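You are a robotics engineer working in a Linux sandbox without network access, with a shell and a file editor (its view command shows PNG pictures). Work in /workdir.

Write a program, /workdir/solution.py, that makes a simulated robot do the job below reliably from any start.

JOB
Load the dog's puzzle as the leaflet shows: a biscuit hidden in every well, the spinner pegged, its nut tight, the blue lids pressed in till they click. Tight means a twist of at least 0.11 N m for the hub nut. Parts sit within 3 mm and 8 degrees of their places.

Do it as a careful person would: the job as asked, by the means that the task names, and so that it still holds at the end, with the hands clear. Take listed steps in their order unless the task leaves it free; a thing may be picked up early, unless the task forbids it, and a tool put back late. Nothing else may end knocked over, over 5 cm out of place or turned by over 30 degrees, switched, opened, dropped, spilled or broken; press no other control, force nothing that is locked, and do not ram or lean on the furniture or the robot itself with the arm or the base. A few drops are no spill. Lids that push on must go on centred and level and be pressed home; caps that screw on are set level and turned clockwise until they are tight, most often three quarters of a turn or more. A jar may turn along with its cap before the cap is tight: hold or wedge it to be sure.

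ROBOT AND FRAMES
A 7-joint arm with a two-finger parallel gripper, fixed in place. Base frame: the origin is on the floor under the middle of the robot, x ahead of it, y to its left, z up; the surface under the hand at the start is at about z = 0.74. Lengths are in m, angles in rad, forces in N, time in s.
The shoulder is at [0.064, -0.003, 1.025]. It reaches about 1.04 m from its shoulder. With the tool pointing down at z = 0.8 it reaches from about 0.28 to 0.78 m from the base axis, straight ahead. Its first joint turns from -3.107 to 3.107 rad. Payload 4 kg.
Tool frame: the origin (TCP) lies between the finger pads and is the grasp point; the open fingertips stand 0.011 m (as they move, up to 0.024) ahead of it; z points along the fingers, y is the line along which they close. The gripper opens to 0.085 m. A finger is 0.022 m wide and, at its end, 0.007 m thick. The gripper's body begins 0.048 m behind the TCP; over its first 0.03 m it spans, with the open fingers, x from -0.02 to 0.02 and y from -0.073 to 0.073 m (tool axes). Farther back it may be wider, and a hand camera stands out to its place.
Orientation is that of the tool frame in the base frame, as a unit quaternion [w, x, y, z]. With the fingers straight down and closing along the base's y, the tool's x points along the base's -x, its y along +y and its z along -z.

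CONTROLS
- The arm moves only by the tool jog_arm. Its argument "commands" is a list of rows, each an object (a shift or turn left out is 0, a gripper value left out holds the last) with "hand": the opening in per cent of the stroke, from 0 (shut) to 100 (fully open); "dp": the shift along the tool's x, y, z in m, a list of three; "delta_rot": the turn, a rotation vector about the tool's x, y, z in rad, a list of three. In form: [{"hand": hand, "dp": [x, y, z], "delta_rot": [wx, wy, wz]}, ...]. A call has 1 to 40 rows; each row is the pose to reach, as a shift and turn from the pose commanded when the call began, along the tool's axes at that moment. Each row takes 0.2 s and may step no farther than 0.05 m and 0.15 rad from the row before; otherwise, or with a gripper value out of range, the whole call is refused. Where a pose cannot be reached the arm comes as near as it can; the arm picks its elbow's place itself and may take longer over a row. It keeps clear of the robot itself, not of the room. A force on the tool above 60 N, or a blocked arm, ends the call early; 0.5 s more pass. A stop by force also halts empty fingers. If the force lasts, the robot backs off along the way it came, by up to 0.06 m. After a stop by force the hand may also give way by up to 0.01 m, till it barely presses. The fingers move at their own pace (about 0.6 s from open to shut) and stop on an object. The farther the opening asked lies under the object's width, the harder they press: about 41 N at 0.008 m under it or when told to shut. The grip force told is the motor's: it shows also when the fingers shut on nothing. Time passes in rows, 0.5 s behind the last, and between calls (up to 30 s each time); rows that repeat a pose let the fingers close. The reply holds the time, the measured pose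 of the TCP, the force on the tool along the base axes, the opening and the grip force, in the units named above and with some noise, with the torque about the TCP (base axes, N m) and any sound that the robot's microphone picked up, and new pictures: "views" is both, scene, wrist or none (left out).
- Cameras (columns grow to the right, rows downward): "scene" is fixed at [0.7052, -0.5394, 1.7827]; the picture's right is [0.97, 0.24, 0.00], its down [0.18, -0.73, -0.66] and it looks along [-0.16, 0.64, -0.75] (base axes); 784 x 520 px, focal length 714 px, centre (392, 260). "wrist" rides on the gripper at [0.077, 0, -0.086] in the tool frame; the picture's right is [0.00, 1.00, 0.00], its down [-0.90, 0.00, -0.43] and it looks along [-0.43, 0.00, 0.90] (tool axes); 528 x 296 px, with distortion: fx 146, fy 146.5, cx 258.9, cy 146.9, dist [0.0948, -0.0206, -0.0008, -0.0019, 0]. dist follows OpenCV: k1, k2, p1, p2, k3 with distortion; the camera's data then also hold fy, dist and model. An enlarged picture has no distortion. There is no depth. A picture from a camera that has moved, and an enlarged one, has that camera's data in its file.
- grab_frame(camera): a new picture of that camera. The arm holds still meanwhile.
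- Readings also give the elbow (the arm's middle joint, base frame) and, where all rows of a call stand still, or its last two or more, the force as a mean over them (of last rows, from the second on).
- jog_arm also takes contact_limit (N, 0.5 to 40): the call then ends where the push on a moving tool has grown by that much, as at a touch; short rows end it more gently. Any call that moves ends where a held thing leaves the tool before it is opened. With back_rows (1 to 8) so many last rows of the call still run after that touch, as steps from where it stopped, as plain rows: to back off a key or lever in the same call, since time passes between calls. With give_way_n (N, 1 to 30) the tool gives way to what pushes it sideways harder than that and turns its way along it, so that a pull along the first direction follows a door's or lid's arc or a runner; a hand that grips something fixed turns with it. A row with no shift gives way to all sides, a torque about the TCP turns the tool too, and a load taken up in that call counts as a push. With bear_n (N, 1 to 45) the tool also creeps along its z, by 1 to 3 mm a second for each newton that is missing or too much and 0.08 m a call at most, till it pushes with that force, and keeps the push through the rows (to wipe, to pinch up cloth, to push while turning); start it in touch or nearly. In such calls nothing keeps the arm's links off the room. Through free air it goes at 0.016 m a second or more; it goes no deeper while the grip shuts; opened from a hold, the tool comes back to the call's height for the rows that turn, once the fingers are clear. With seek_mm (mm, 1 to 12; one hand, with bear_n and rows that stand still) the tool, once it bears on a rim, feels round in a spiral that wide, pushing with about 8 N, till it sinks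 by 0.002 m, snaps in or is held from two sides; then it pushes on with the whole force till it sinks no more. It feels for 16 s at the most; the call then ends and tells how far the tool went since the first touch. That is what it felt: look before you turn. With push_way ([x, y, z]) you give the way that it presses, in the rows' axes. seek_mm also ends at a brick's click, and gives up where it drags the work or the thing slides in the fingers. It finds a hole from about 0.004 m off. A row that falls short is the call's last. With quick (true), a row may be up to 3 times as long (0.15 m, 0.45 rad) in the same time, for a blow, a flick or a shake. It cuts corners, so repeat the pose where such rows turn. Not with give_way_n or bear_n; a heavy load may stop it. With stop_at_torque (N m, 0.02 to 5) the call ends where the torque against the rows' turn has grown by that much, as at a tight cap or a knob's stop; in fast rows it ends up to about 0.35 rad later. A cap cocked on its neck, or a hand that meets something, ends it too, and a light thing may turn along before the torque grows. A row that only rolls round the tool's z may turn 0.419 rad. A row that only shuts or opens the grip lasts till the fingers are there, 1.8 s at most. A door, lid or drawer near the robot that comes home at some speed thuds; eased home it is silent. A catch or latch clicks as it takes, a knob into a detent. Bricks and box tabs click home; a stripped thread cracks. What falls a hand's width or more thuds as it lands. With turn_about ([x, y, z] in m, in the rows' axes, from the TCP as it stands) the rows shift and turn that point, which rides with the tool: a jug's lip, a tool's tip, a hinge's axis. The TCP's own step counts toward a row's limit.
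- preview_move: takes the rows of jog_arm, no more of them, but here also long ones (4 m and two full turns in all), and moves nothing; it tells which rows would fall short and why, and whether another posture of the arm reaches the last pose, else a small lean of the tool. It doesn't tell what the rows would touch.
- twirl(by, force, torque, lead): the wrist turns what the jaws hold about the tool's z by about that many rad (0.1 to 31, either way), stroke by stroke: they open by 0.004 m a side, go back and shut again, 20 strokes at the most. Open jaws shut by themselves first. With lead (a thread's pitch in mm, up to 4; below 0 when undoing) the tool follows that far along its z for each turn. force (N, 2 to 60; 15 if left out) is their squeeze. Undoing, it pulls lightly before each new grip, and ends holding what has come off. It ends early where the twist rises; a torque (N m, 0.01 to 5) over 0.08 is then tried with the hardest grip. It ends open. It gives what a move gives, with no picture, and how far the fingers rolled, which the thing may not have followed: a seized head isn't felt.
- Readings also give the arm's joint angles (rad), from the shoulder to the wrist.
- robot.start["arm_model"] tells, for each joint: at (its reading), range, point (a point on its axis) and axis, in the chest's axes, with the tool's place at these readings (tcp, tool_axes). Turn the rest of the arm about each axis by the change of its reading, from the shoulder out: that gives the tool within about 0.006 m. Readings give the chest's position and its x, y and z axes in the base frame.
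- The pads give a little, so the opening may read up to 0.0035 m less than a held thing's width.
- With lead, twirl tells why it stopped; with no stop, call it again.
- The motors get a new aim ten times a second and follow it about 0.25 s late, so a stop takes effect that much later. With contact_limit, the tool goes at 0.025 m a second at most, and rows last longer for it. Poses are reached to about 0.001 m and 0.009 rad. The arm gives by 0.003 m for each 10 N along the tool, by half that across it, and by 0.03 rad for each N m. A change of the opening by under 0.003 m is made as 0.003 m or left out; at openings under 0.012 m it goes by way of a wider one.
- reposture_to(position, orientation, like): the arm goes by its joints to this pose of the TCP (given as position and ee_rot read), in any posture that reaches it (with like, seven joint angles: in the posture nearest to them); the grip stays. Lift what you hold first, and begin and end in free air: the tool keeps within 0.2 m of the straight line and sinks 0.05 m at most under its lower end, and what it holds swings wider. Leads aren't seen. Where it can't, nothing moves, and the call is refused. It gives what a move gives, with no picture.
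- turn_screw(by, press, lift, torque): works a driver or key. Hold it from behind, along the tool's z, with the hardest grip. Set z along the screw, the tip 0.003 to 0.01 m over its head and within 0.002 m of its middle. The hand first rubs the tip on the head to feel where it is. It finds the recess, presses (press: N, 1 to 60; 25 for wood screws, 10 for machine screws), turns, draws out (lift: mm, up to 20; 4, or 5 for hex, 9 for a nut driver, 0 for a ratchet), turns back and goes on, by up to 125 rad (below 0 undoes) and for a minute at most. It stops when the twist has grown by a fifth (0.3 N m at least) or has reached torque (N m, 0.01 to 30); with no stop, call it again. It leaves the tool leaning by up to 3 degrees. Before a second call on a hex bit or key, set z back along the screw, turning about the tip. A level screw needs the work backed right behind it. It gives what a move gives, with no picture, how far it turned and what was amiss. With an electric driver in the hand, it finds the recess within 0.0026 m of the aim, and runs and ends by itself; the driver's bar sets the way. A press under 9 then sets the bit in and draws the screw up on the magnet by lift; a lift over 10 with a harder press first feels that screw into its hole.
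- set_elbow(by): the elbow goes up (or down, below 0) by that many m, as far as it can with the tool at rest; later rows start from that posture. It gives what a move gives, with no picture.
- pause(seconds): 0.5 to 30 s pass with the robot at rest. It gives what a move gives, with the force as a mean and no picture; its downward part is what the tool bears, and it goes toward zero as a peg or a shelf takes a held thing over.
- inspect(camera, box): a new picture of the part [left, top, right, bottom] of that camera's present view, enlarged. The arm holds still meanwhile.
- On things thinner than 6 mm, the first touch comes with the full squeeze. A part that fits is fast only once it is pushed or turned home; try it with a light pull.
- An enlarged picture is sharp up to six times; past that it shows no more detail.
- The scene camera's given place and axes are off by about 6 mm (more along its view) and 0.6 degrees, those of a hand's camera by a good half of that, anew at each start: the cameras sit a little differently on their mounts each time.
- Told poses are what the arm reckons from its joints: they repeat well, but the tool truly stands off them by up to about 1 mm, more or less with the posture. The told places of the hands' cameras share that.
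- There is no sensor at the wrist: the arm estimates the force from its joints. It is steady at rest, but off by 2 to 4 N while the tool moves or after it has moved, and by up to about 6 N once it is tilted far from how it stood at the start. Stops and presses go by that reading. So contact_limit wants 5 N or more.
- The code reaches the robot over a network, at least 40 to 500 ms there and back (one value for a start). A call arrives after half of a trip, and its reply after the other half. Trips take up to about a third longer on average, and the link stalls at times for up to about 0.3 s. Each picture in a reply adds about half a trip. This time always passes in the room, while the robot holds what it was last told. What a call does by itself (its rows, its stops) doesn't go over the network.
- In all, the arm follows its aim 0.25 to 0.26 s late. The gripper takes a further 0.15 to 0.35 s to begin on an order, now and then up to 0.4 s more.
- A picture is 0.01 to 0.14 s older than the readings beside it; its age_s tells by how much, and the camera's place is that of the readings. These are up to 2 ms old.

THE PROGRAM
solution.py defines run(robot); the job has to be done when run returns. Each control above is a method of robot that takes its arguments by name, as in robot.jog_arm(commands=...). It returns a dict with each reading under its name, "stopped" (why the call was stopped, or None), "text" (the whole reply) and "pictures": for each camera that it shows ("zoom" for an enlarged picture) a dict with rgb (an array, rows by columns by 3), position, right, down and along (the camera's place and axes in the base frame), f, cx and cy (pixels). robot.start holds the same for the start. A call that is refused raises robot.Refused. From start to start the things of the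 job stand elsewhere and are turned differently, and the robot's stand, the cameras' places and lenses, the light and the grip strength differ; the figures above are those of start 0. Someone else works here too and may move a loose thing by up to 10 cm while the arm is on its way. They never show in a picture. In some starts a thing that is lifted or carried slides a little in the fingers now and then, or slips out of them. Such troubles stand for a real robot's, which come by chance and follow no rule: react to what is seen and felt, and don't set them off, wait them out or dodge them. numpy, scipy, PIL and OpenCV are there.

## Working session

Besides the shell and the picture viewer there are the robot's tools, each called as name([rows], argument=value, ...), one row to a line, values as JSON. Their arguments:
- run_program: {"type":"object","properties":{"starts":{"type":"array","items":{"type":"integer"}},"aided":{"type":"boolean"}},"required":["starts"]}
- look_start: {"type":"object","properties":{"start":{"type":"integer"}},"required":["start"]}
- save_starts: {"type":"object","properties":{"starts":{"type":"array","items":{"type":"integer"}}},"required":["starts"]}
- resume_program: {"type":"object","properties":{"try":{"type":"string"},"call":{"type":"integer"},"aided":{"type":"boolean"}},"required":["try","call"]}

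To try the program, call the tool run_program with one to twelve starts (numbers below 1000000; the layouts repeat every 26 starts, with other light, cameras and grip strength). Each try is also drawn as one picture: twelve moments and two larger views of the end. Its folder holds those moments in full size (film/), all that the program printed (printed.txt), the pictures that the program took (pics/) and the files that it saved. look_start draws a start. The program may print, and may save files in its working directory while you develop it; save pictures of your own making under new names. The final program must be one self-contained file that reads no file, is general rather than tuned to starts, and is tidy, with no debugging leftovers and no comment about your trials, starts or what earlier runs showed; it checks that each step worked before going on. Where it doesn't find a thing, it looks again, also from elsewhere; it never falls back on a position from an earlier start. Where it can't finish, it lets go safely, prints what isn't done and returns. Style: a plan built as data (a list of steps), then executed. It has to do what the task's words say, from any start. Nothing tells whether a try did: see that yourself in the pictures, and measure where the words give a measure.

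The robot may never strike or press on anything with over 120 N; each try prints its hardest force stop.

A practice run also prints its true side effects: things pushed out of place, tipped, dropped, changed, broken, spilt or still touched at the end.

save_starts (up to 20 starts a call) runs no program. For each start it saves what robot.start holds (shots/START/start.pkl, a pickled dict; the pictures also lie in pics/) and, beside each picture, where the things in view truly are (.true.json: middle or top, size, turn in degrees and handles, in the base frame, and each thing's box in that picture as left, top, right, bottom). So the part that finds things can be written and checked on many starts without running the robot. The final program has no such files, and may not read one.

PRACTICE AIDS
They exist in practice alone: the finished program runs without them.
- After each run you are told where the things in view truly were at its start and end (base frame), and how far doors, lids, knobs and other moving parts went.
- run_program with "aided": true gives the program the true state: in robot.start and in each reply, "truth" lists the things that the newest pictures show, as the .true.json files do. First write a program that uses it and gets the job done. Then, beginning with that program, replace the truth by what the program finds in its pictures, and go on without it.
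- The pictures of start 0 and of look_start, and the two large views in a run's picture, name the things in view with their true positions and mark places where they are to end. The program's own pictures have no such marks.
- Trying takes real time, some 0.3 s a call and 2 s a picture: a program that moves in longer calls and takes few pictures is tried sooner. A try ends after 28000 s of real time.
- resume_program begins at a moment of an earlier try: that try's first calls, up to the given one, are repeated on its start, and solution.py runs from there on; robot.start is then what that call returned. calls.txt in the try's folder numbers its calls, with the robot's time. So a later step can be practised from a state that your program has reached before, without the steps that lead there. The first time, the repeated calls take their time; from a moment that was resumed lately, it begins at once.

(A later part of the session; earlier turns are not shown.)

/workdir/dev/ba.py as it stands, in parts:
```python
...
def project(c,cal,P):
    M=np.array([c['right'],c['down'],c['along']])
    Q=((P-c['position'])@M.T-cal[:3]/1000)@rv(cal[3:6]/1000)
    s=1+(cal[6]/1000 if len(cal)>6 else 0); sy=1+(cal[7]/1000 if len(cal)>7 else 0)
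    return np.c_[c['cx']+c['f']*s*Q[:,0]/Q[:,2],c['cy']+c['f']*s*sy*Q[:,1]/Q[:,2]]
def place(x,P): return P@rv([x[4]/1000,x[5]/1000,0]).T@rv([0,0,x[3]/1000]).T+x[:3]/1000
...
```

View /workdir/pics/a.png

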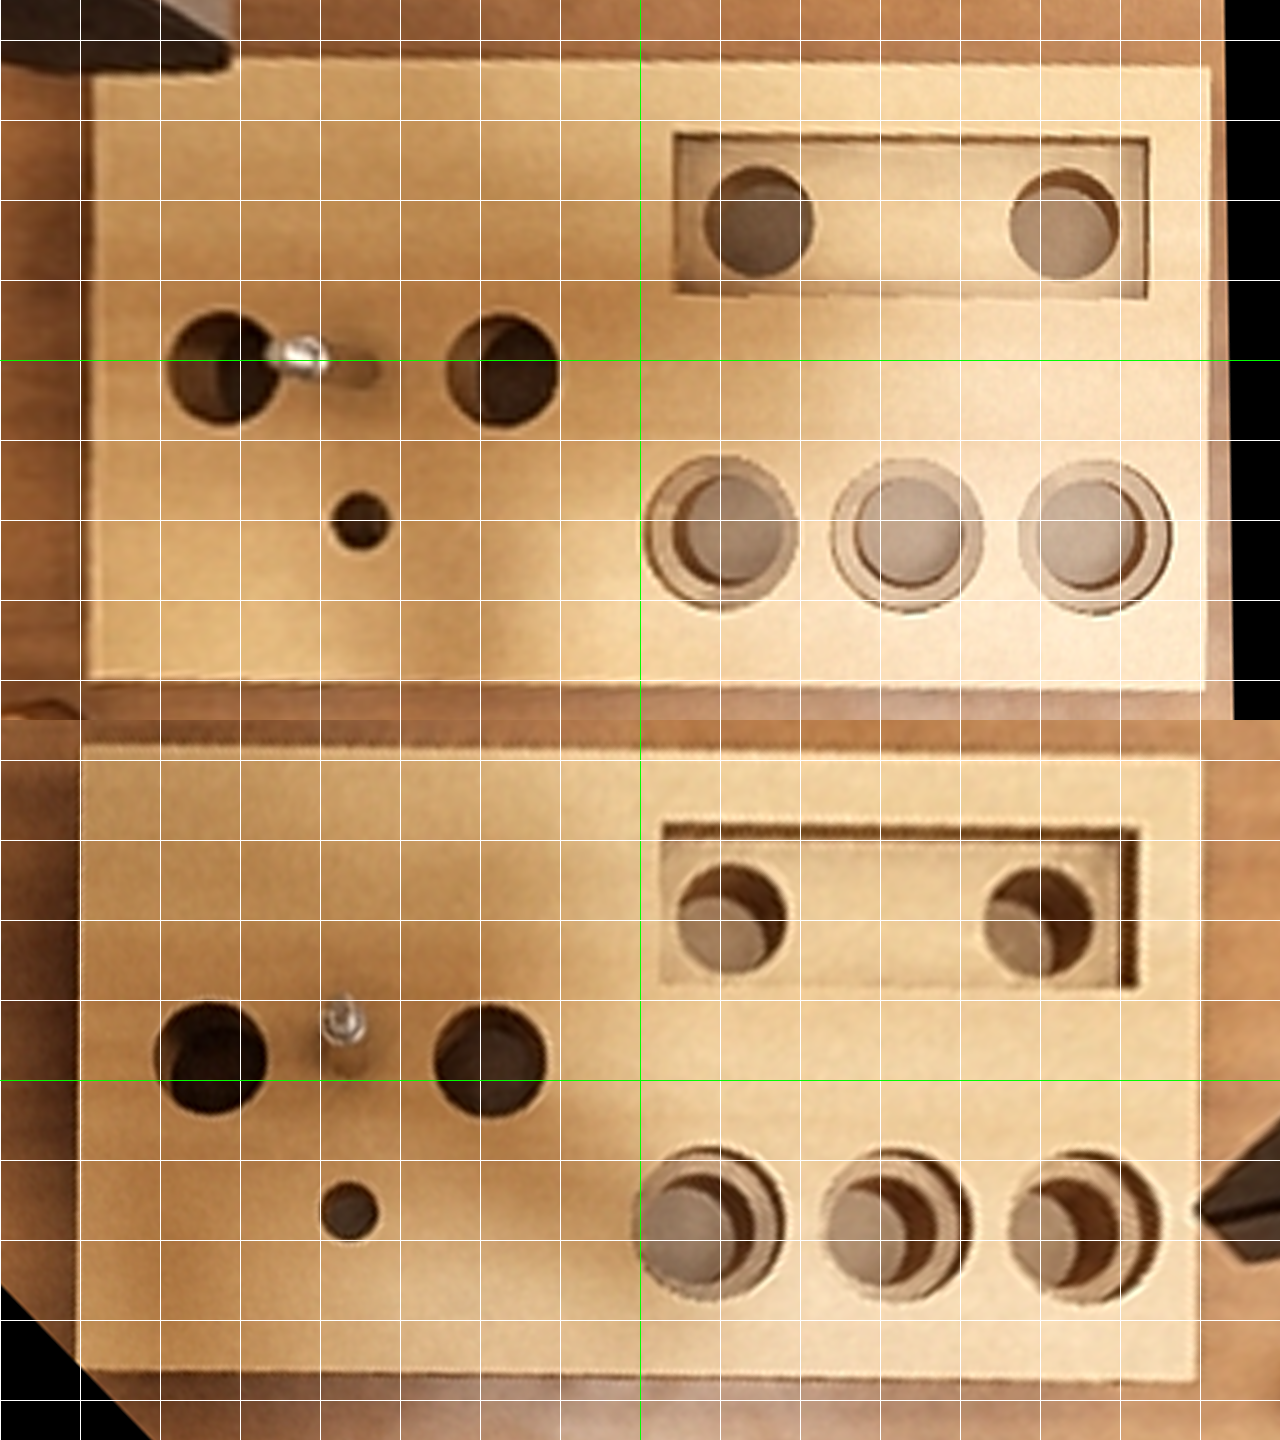

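```bash
cd /workdir; tail -5 runs/008_start15/calls.txt; python3 - <<'E'
import pickle,numpy as np,cv2,glob,json
fs=sorted(glob.glob('/workdir/runs/008_start15/pics/*zoom.png'))
T=pickle.load(open('/workdir/runs/007_start15/log.pkl','rb'))[9]['truth']
L=[]
names=['board']*18+[n for n in ('stud','spinner lid','hub nut','lock peg','square slider','pop lid','dog biscuit') for _ in (0,1)]
for f,n in zip(fs,names):
    c={k:np.array(v) for k,v in json.load(open(f[:-3]+'json')).items()}; c['rgb']=cv2.imread(f)[...,::-1].copy()
    L.append(dict(tag=n,pic=c,truth=T))
pickle.dump(L,open('/workdir/runs/008_start15/log.pkl','wb'))
ims=[cv2.resize(l['pic']['rgb'][:,114:414,::-1] if l['tag']!='spinner lid' else cv2.resize(l['pic']['rgb'][:,50:478,::-1],(300,296)),None,fx=1.2,fy=1.2,interpolation=cv2.INTER_CUBIC) for l in L if l['tag']!='board']
print(len(ims)); ims+=[ims[0]*0]*(-len(ims)%4)
cv2.imwrite('/workdir/pics/a.png',np.vstack([np.hstack(ims[i:i+4]) for i in range(0,len(ims),4)]))
E
python3 dev/ba.py 008_start15 | head -1
```

```text
89 232.7 s reposture_to
90 233.9 s pause
91 235.6 s jog_arm
92 235.8 s inspect
93 237.6 s jog_arm
12
008_start15 x [ 498.507  376.255  775.346 -809.926   -1.57    -1.088] cal [-4.134  2.218 -5.323  0.792 -0.2   -2.685  2.096 -0.025] mad 0.16014647289713935
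```

View /workdir/pics/a.png

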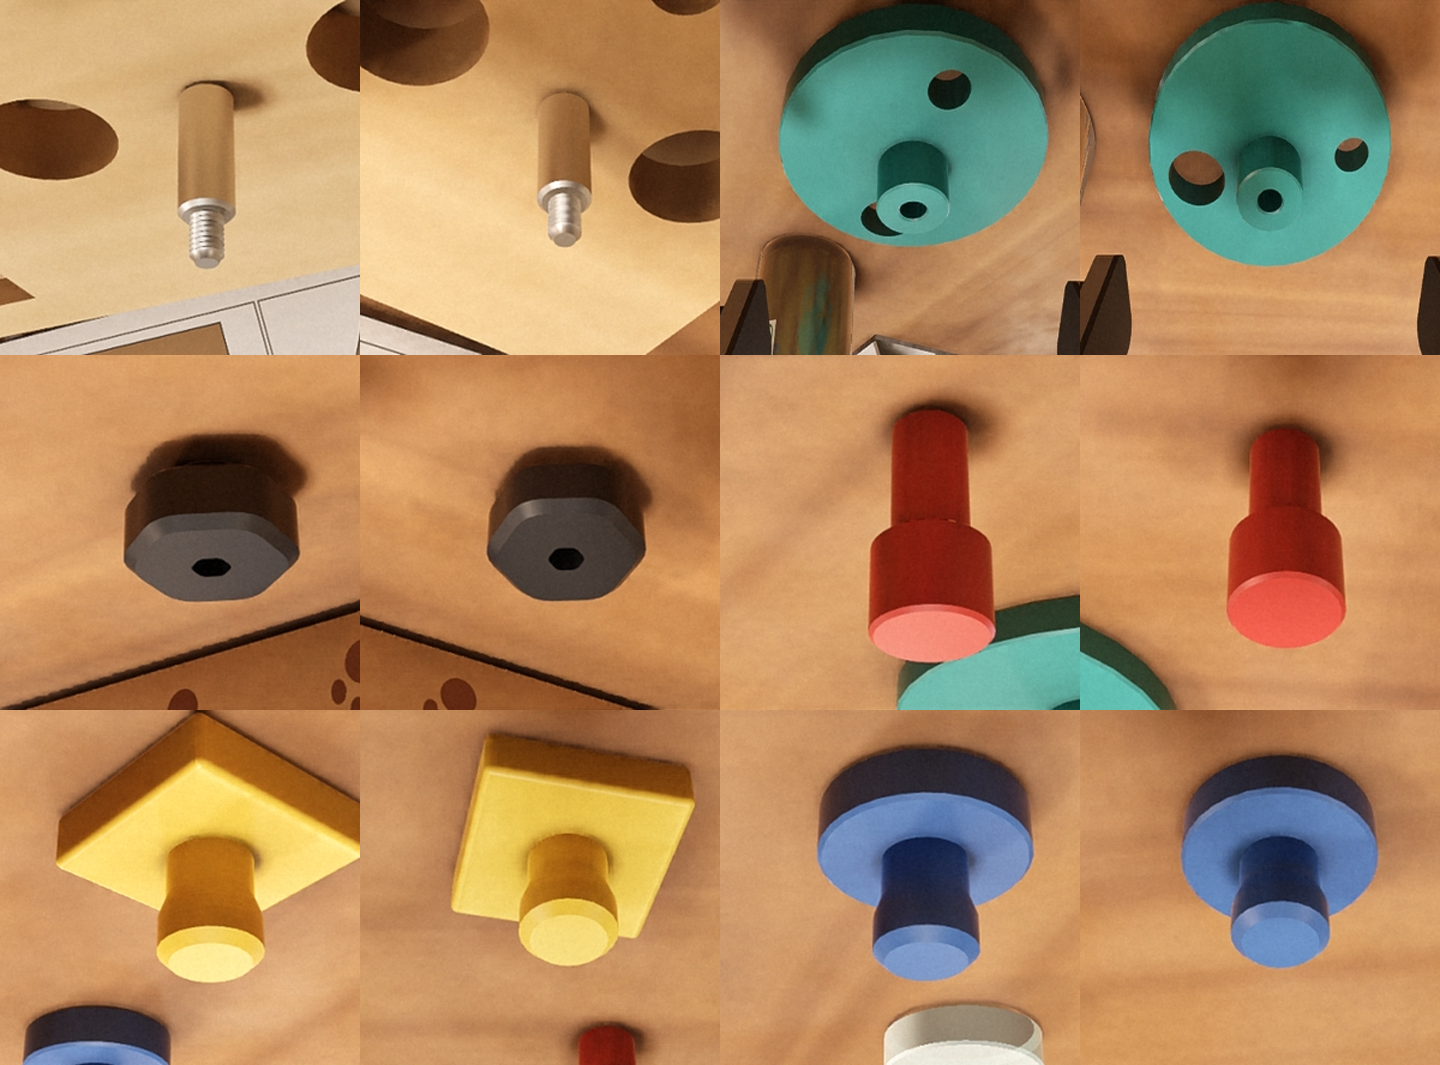

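```bash
cd /workdir; cat > dev/geo.py <<'E'
import sys; sys.path.insert(0,'/workdir/dev')
from ba import *
def lathe(prof,n=48):
    a=np.arange(n)*2*np.pi/n
    return np.vstack([np.c_[r*np.cos(a),r*np.sin(a),np.full(n,z)] for r,z in prof])/1000
def prism(sides,flat,corner,z0,z1,ch0,ch1):
    out=[]
    for z,c in ((z0,ch0),(z0+ch0,0),(z1-ch1,0),(z1,ch1)):
        for k in range(sides):
            a=2*np.pi*(k+0.5)/sides; ctr=(flat-corner)/np.cos(np.pi/sides)*np.array([np.cos(a),np.sin(a)])
            for b in np.linspace(-1,1,5)*np.pi/sides+a: out.append([*(ctr+(corner-c)*np.array([np.cos(b),np.sin(b)])),z])
    return np.array(out)/1000
def knob(g): return [lathe([(g['kr'],g['h']),(g['kr'],g['k0'])]),lathe([(g['kr'],g['k0']),(g['kb'],g['k1']),(g['kb'],g['H']-g['kc']),(g['kb']-g['kc'],g['H'])])]
S={
'lock peg':(dict(r=7,h=26,R=10.5,H=43,c=0.8,c0=0.8),lambda g:[lathe([(g['r']-g['c0'],0),(g['r'],g['c0']),(g['r'],g['h'])]),lathe([(g['R'],g['h']),(g['R'],g['H']-g['c']),(g['R']-g['c'],g['H'])])],(1,-1,0)),
'pop lid':(dict(R=19,h=9,c=0.8,c0=0.5,kr=7.5,k0=17,kb=8.8,k1=24,H=31,kc=2),lambda g:[lathe([(g['R']-g['c0'],0),(g['R'],g['c0']),(g['R'],g['h']-g['c']),(g['R']-g['c'],g['h'])])]+knob(g),(-1,0,1)),
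'square slider':(dict(R=20,h=9,c=0.8,rc=1,kr=7.5,k0=17,kb=8.8,k1=24,H=31,kc=2),lambda g:[prism(4,g['R'],g['rc'],0,g['h'],g['c'],g['c'])]+knob(g),(0,1,-1)),
'spinner lid':(dict(R=56,h=8,c=0.8,r=15,H=25),lambda g:[lathe([(g['R'],0),(g['R'],g['h']-g['c']),(g['R']-g['c'],g['h'])]),lathe([(g['r'],g['h']),(g['r'],g['H'])])],(-1,1,0)),
'hub nut':(dict(F=13.5,rc=5,h=4,H=17,c=1.5,c0=0.5,r=8),lambda g:[prism(6,g['F'],g['rc'],g['h'],g['H'],g['c0'],g['c']),lathe([(g['r'],0),(g['r'],g['h'])])],(-1.5,0,0.7)),
'dog biscuit':(dict(R=12,H=15,c=2,c0=2),lambda g:[lathe([(g['R']-g['c0'],0),(g['R'],g['c0']),(g['R'],g['H']-g['c']),(g['R']-g['c'],g['H'])])],None),
}
def outline(c,cal,x,solids):
    uvs=[project(c,cal,place(x,V)) for V in solids]; hulls=[cv2.convexHull(u.astype('f4'),returnPoints=False).ravel() for u in uvs]
    out=[];o=0
    for k,(u,h) in enumerate(zip(uvs,hulls)):
        d=u[np.roll(h,-1)]-u[h]; ln=np.linalg.norm(d,axis=1); cum=np.r_[0,np.cumsum(ln)]
        s=np.arange(0,cum[-1],3.0); e=np.searchsorted(cum,s,'right')-1; t=(s-cum[e])/ln[e]
        p=u[h[e]]+t[:,None]*d[e]; n=np.c_[d[e,1],-d[e,0]]/ln[e,None]
        ok=np.ones(len(s),bool)
        for j in range(len(solids)):
            if j!=k: ok&=np.array([cv2.pointPolygonTest(uvs[j][hulls[j]].astype('f4'),tuple(map(float,q)),True)<-2 for q in p])
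        out.append((o+h[e][ok],o+np.roll(h,-1)[e][ok],t[ok],p[ok],n[ok])); o+=len(u)
    return [np.concatenate(z) for z in zip(*out)]
def search(l,w,uv,n,k):
    im=np.log(cv2.GaussianBlur(l['pic']['rgb'].astype('f4'),(0,0),0.9)+25)
    sig=im@np.array(w if w else (0.4,0.4,0.2),'f4')
    s=np.arange(-k,k+.01,0.5); Sx=uv[:,None]+s[None,:,None]*n[:,None]
    prof=map_coordinates(sig,[Sx[...,1],Sx[...,0]],order=1,cval=np.nan)
    g=-np.gradient(prof,axis=1)*2
    if not w: g=abs(g)
    g=np.nan_to_num(g,nan=-9)
    i=np.argmax(g,1); j=np.clip(i,1,len(s)-2); r=np.arange(len(uv)); a,b,d=g[r,j-1],g[r,j],g[r,j+1]
    return (i==j)&(b>0.015),(n*uv).sum(1)+s[j]+0.5*np.clip(0.5*(a-d)/(a-2*b+d-1e-9),-1,1)
groups={}
for run in ('007_start1','007_start15','007_start18','008_start15'):
    xb,cal=pickle.load(open(f'/workdir/runs/{run}/cal.pkl','rb'))
    for l in pickle.load(open(f'/workdir/runs/{run}/log.pkl','rb')):
        if l['tag'] in S:
            l['cal']=cal; l['xb']=xb
            if 'thing' not in l: l['thing']=min([t for t in l['truth'] if t['name']==l['tag']],key=lambda t:-t['centre'][0]+abs(t['centre'][1]-0.2)*0.2)
            groups.setdefault(l['tag'],{}).setdefault(run,[]).append(l)
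tiles=[]
for name,(g0,make,w) in S.items():
    keys=list(g0); gv0=np.array([g0[k] for k in keys],float); gv=gv0.copy(); G=list(groups[name].values())
    X=np.array([[*(np.array(ls[0]['thing']['centre'][:2])*1000+([1.5,-0.5] if ls[0]['xb'][0]<500 else 0)),ls[0]['xb'][2]-35.5,np.radians(ls[0]['thing']['yaw']+(30 if name=='hub nut' else 0))*1000] for ls in G])
    for it,k in enumerate((14,10,7,5,3,3,2.5,2.5)):
        ms=[]
        for ls,x in zip(G,X):
            for l in ls:
                i,j,t,uv,n=outline(l['pic'],l['cal'],np.r_[x,0,0],make(dict(zip(keys,gv)))); ok,tg=search(l,w,uv,n,k); ms.append((i[ok],j[ok],t[ok],n[ok],tg[ok])); l['uv']=uv
        def res(v):
            V=np.vstack(make(dict(zip(keys,v[X.size:])))); r=[(v[X.size:]-gv0)*(1 if it>2 else 100)]; it_=iter(ms)
            for ls,x in zip(G,v[:X.size].reshape(-1,4)):
                r.append([(x[2]-ls[0]['xb'][2]+35.5)*3])
                for l in ls:
                    i,j,t,n,tg=next(it_); r.append((project(l['pic'],l['cal'],place(np.r_[x,0,0],V[i]+t[:,None]*(V[j]-V[i])))*n).sum(1)-tg)
            if name not in('hub nut','square slider'): r.append((v[:X.size].reshape(-1,4)[:,3]-X[:,3])*10)
            return np.concatenate(r)
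        o=least_squares(res,np.r_[X.ravel(),gv],loss='soft_l1',f_scale=0.5,max_nfev=12); X=o.x[:X.size].reshape(-1,4); gv=o.x[X.size:]
    print(name,{k:round(float(v),2) for k,v in zip(keys,gv)},'mad %.2f'%np.median(abs(o.fun)),'depth',[round(ls[0]['xb'][2]-x[2],2) for ls,x in zip(G,X)],[round((np.degrees(x[3]/1000)-ls[0]['thing']['yaw']),1) for ls,x in zip(G,X)])
    for l in (G[0][0],G[-1][0]):
        m=l['pic']['rgb'][...,::-1].copy()
        for p in l['uv']: m[int(np.clip(round(p[1]),0,295)),int(np.clip(round(p[0]),0,527))]=(255,255,255)
        tiles.append(m[:,100:428])
    if name=='spinner lid': pickle.dump((G,X),open('/workdir/dev/spin.pkl','wb'))
cv2.imwrite('/workdir/pics/a.png',np.vstack([np.hstack(tiles[i:i+4]) for i in range(0,12,4)]))
E
time python3 dev/geo.py
```

```text
lock peg {'r': 6.81, 'h': 28.03, 'R': 10.38, 'H': 45.55, 'c': 1.83, 'c0': 2.4} mad 0.36 depth [np.float64(35.21), np.float64(35.4), np.float64(34.78), np.float64(35.63)] [np.float64(-0.0), np.float64(-0.0), np.float64(-0.0), np.float64(-0.0)]
pop lid {'R': 18.9, 'h': 10.74, 'c': 1.53, 'c0': 0.28, 'kr': 8.03, 'k0': 16.95, 'kb': 8.78, 'k1': 25.05, 'H': 30.41, 'kc': 2.37} mad 0.39 depth [np.float64(32.53), np.float64(32.76), np.float64(32.69), np.float64(32.66)] [np.float64(-0.0), np.float64(-0.0), np.float64(-0.0), np.float64(0.0)]
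square slider {'R': 20.01, 'h': 12.4, 'c': 1.85, 'rc': 2.51, 'kr': 7.4, 'k0': 17.02, 'kb': 8.87, 'k1': 24.77, 'H': 33.57, 'kc': 3.62} mad 0.38 depth [np.float64(33.93), np.float64(34.28), np.float64(33.8), np.float64(34.71)] [np.float64(-0.4), np.float64(-0.1), np.float64(-0.4), np.float64(0.4)]
spinner lid {'R': 55.77, 'h': 9.72, 'c': 2.63, 'r': 15.0, 'H': 25.0} mad 0.31 depth [np.float64(31.25), np.float64(31.81), np.float64(31.65), np.float64(32.35)] [np.float64(0.0), np.float64(-0.0), np.float64(-0.0), np.float64(0.0)]
hub nut {'F': 14.51, 'rc': 18.18, 'h': 7.46, 'H': 18.95, 'c': 2.19, 'c0': -0.09, 'r': 7.31} mad 0.54 depth [np.float64(35.39), np.float64(35.34), np.float64(35.55), np.float64(35.66)] [np.float64(30.5), np.float64(29.4), np.float64(30.1), np.float64(27.4)]
dog biscuit {'R': 11.91, 'H': 15.79, 'c': 1.21, 'c0': 4.03} mad 0.49 depth [np.float64(35.2), np.float64(35.34), np.float64(36.07)] [np.float64(0.0), np.float64(0.0), np.float64(0.0)]
real	0m8.617s
user	0m16.806s
sys	0m0.076s
```

View /workdir/pics/a.png

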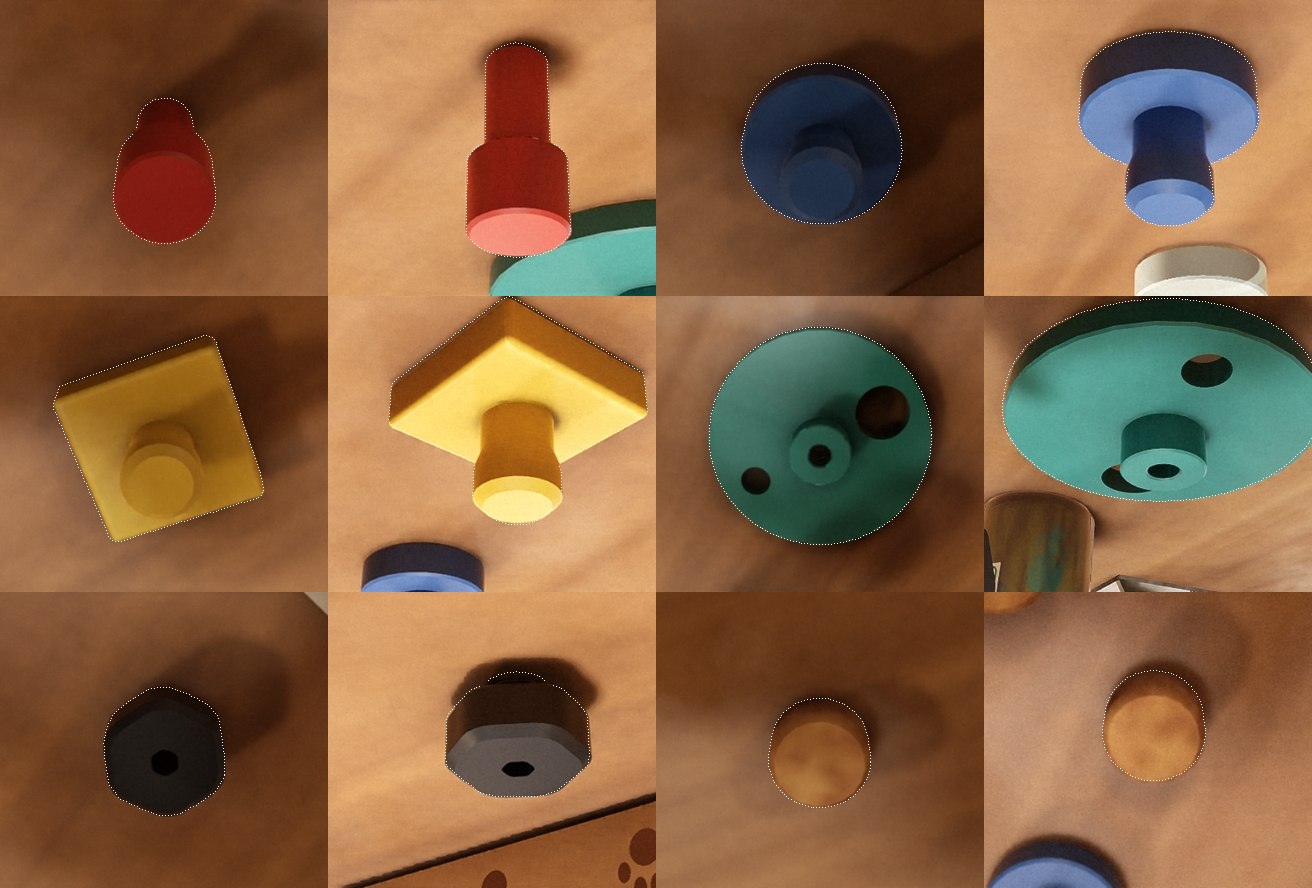

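```bash
cd /workdir; cat > dev/fing.py <<'E'
import sys; sys.path.insert(0,'/workdir/dev')
from ba import *
rows=[]
for run in ('007_start1','007_start15','007_start18'):
    xb,cal=pickle.load(open(f'/workdir/runs/{run}/cal.pkl','rb'))
    L=pickle.load(open(f'/workdir/runs/{run}/log.pkl','rb'))
    off=np.array([l['R'].T@(l['pic']['position']-l['p']) for l in L if l['cam']=='wrist']); print(off.mean(0)*1000,off.std(0)*1000,off[0]*1000)
    row=[]
    for l in [l for l in L if l['tag']=='finger']:
        g=l['gap']/2; tip={0.085:0.011,0.051:0.0205,0.025:0.0235}[round(l['gap'],3)]
        m=cv2.resize(np.clip((l['pic']['rgb'][...,::-1]/255.)**0.5*255,0,255).astype('u1'),None,fx=2,fy=2,interpolation=cv2.INTER_CUBIC)
        for s in(-1,1):
            P=np.array([[0.011,s*g,tip-0.0375],[0.011,s*g,tip],[-0.011,s*g,tip],[-0.011,s*g,tip-0.0375],[0.011,s*g,tip-0.0375],[0.011,s*(g+0.007),tip-0.0375],[0.011,s*(g+0.007),tip],[0.011,s*g,tip]])
            uv=project(l['pic'],cal,P@l['R'].T+l['p'])
            cv2.polylines(m,[np.round(uv*2+0.5).astype('i4')],False,(0,255,0),1)
        row.append(m[180:520,200:520] if g>0.03 else m[180:520,280:780])
    rows.append(np.hstack(row))
cv2.imwrite('/workdir/pics/a.png',np.vstack(rows))
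E
python3 dev/fing.py
```

```text
[ 76.895   0.194 -87.471] [0.915 0.819 0.201] [ 75.567   0.107 -87.626]
[ 76.983   0.064 -87.946] [1.197 1.277 0.287] [ 74.882   0.481 -87.567]
[ 77.024  -0.049 -87.476] [0.894 1.01  0.25 ] [ 75.849   0.639 -87.54 ]
```

View /workdir/pics/a.png

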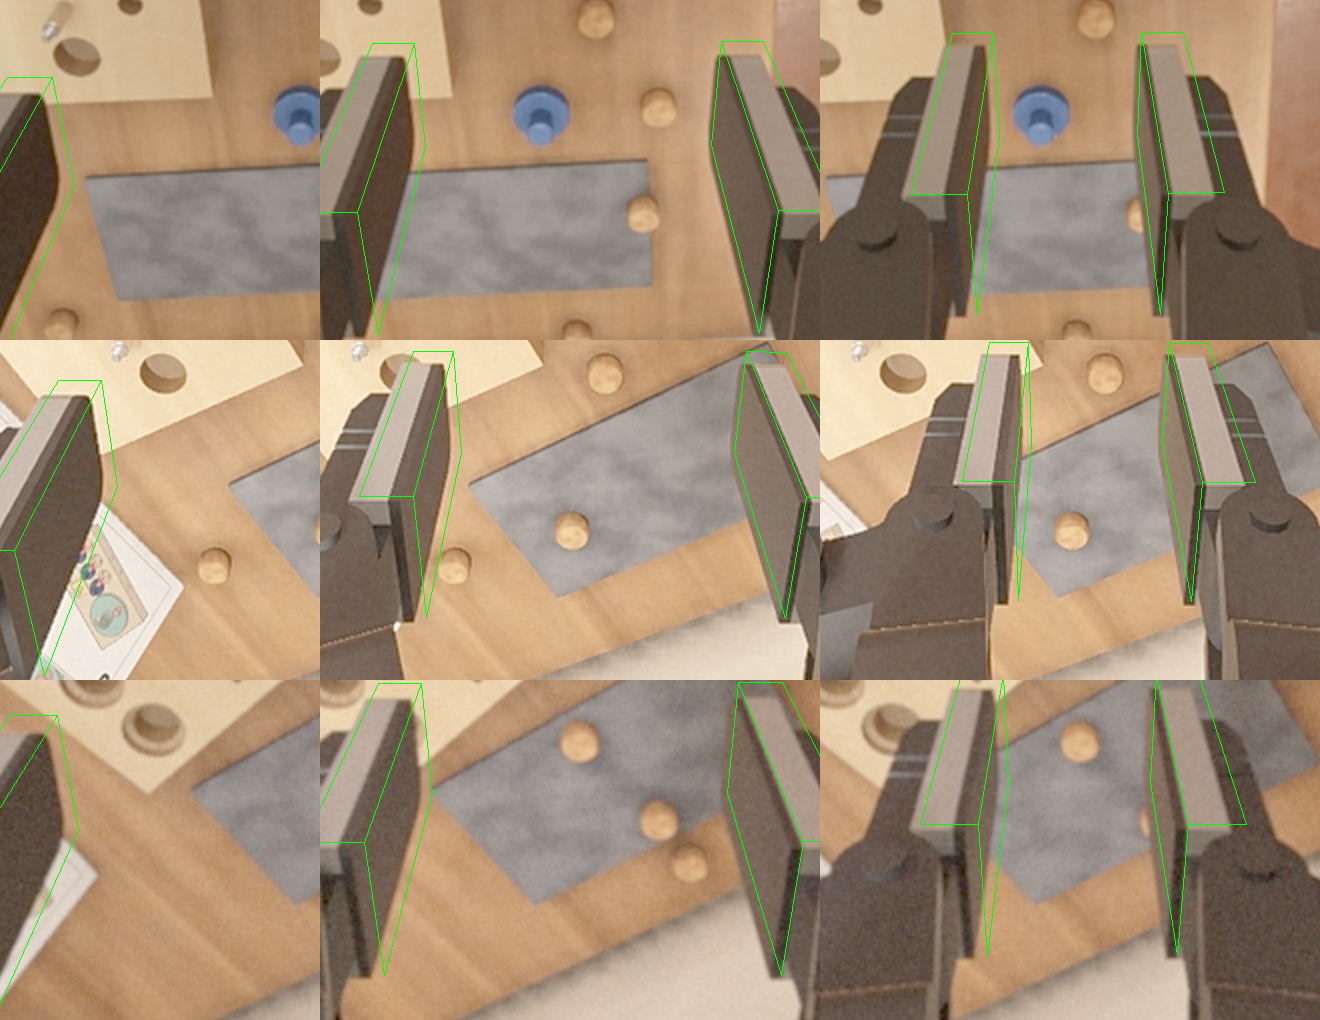

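```bash
cd /workdir; python3 - <<'E'
import pickle,numpy as np
from scipy.spatial.transform import Rotation as Rot
np.set_printoptions(precision=2,suppress=True,linewidth=200)
for run in ('007_start1','007_start15','007_start18','005_start0'):
    L=[l for l in pickle.load(open(f'/workdir/runs/{run}/log.pkl','rb')) if l['cam']=='wrist']
    A=np.vstack([np.c_[l['R'],np.eye(3)] for l in L]); b=np.concatenate([l['pic']['position']-l['p'] for l in L])
    x,*_=np.linalg.lstsq(A,b,rcond=None); print(run,x*1000,'res',(A@x-b).reshape(-1,3).std(0)*1000)
    M=[Rot.from_matrix(l['R'].T@np.array([l['pic'][k] for k in('right','down','along')]).T) for l in L]
    m=Rot.concatenate(M).mean(); print(m.as_matrix().T.round(4).tolist(),np.array([(m.inv()*r).as_rotvec() for r in M]).std(0)*1000)
    if run=='007_start15':
        for l in L[::3]: print(l['tag'],l['p'],l['q'][6],(l['pic']['position']-l['p']-l['R']@[0.077,0,-0.086])*1000)
for i in range(0,26,2):
    s=pickle.load(open(f'shots/{i}/start.pkl','rb')); q=s['ee_rot']; R=Rot.from_quat([q[1],q[2],q[3],q[0]]).as_matrix()
    print(i,(s['pictures']['wrist']['position']-s['position']-R@[0.077,0,-0.086])*1000,end=' ')
E
```

```text
007_start1 [ 76.8    0.09 -86.34   0.72  -0.97   1.13] res [0.19 0.15 0.2 ]
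[[0.0002, 1.0, -0.0001], [-0.9027, 0.0001, -0.4302], [-0.4302, 0.0002, 0.9027]] [0.92 0.9  0.99]
007_start15 [ 76.78  -0.   -86.48   1.72   0.06   1.5 ] res [0.16 0.21 0.27]
[[0.0005, 1.0, -0.0002], [-0.9026, 0.0004, -0.4304], [-0.4304, 0.0004, 0.9026]] [1.18 0.98 0.87]
survey [0.37 0.27 1.07] 2.007 [ 2.12 -0.46  1.57]
survey [0.37 0.27 1.07] -0.894 [1.61 0.11 1.92]
finger [0.37 0.27 1.07] -1.847 [1.63 0.25 1.64]
board [0.5  0.38 0.87] -2.086 [1.8  0.07 2.23]
board [0.47 0.36 0.95] -1.306 [1.36 0.46 1.72]
board [0.42 0.31 0.89] -0.419 [ 1.59 -0.04  2.06]
board [0.44 0.32 0.92] 0.424 [ 1.63 -0.32  1.91]
board [0.47 0.36 0.86] 1.18 [ 1.73 -0.37  2.53]
board [0.47 0.36 0.94] 2.094 [1.98 0.53 1.56]
spinner lid [0.7  0.19 0.92] 0.545 [1.61 0.02 1.79]
hub nut [0.4  0.28 0.86] 0.323 [ 1.45 -0.32  2.39]
lock peg [0.58 0.17 0.86] 0.422 [1.66 0.03 1.83]
square slider [0.3  0.3  0.86] 0.272 [ 1.76 -0.26  2.02]
pop lid [0.47 0.2  0.86] 0.372 [ 1.58 -0.06  2.2 ]
dog biscuit [0.28 0.23 0.86] 0.29 [ 1.49 -0.32  2.08]
007_start18 [ 76.85  -0.03 -86.32   1.22   0.48   1.19] res [0.14 0.25 0.18]
[[0.0005, 1.0, -0.0001], [-0.9027, 0.0004, -0.4303], [-0.4303, 0.0003, 0.9027]] [1.09 1.04 0.79]
005_start0 [ 76.81  -0.03 -86.97   1.12  -0.01   0.43] res [0.12 0.15 0.15]
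[[0.0011, 1.0, -0.0009], [-0.9027, 0.0006, -0.4303], [-0.4303, 0.0013, 0.9027]] [1.46 0.81 0.57]
0 [1.2  0.16 1.4 ] 2 [0.7  1.03 2.  ] 4 [1.  0.4 1.2] 6 [1.3  1.33 1.8 ] 8 [0.9 1.  1.4] 10 [ 1.6  -0.73  1.9 ] 12 [ 1.03 -0.35  1.25] 14 [ 1.7 -0.8  0.8] 16 [0.6  0.85 1.3 ] 18 [1.4  0.75 1.5 ] 20 [0.3 1.  1.2] 22 [ 0.7  -0.83  1.4 ] 24 [-1.33 -0.24  1.45] 
```

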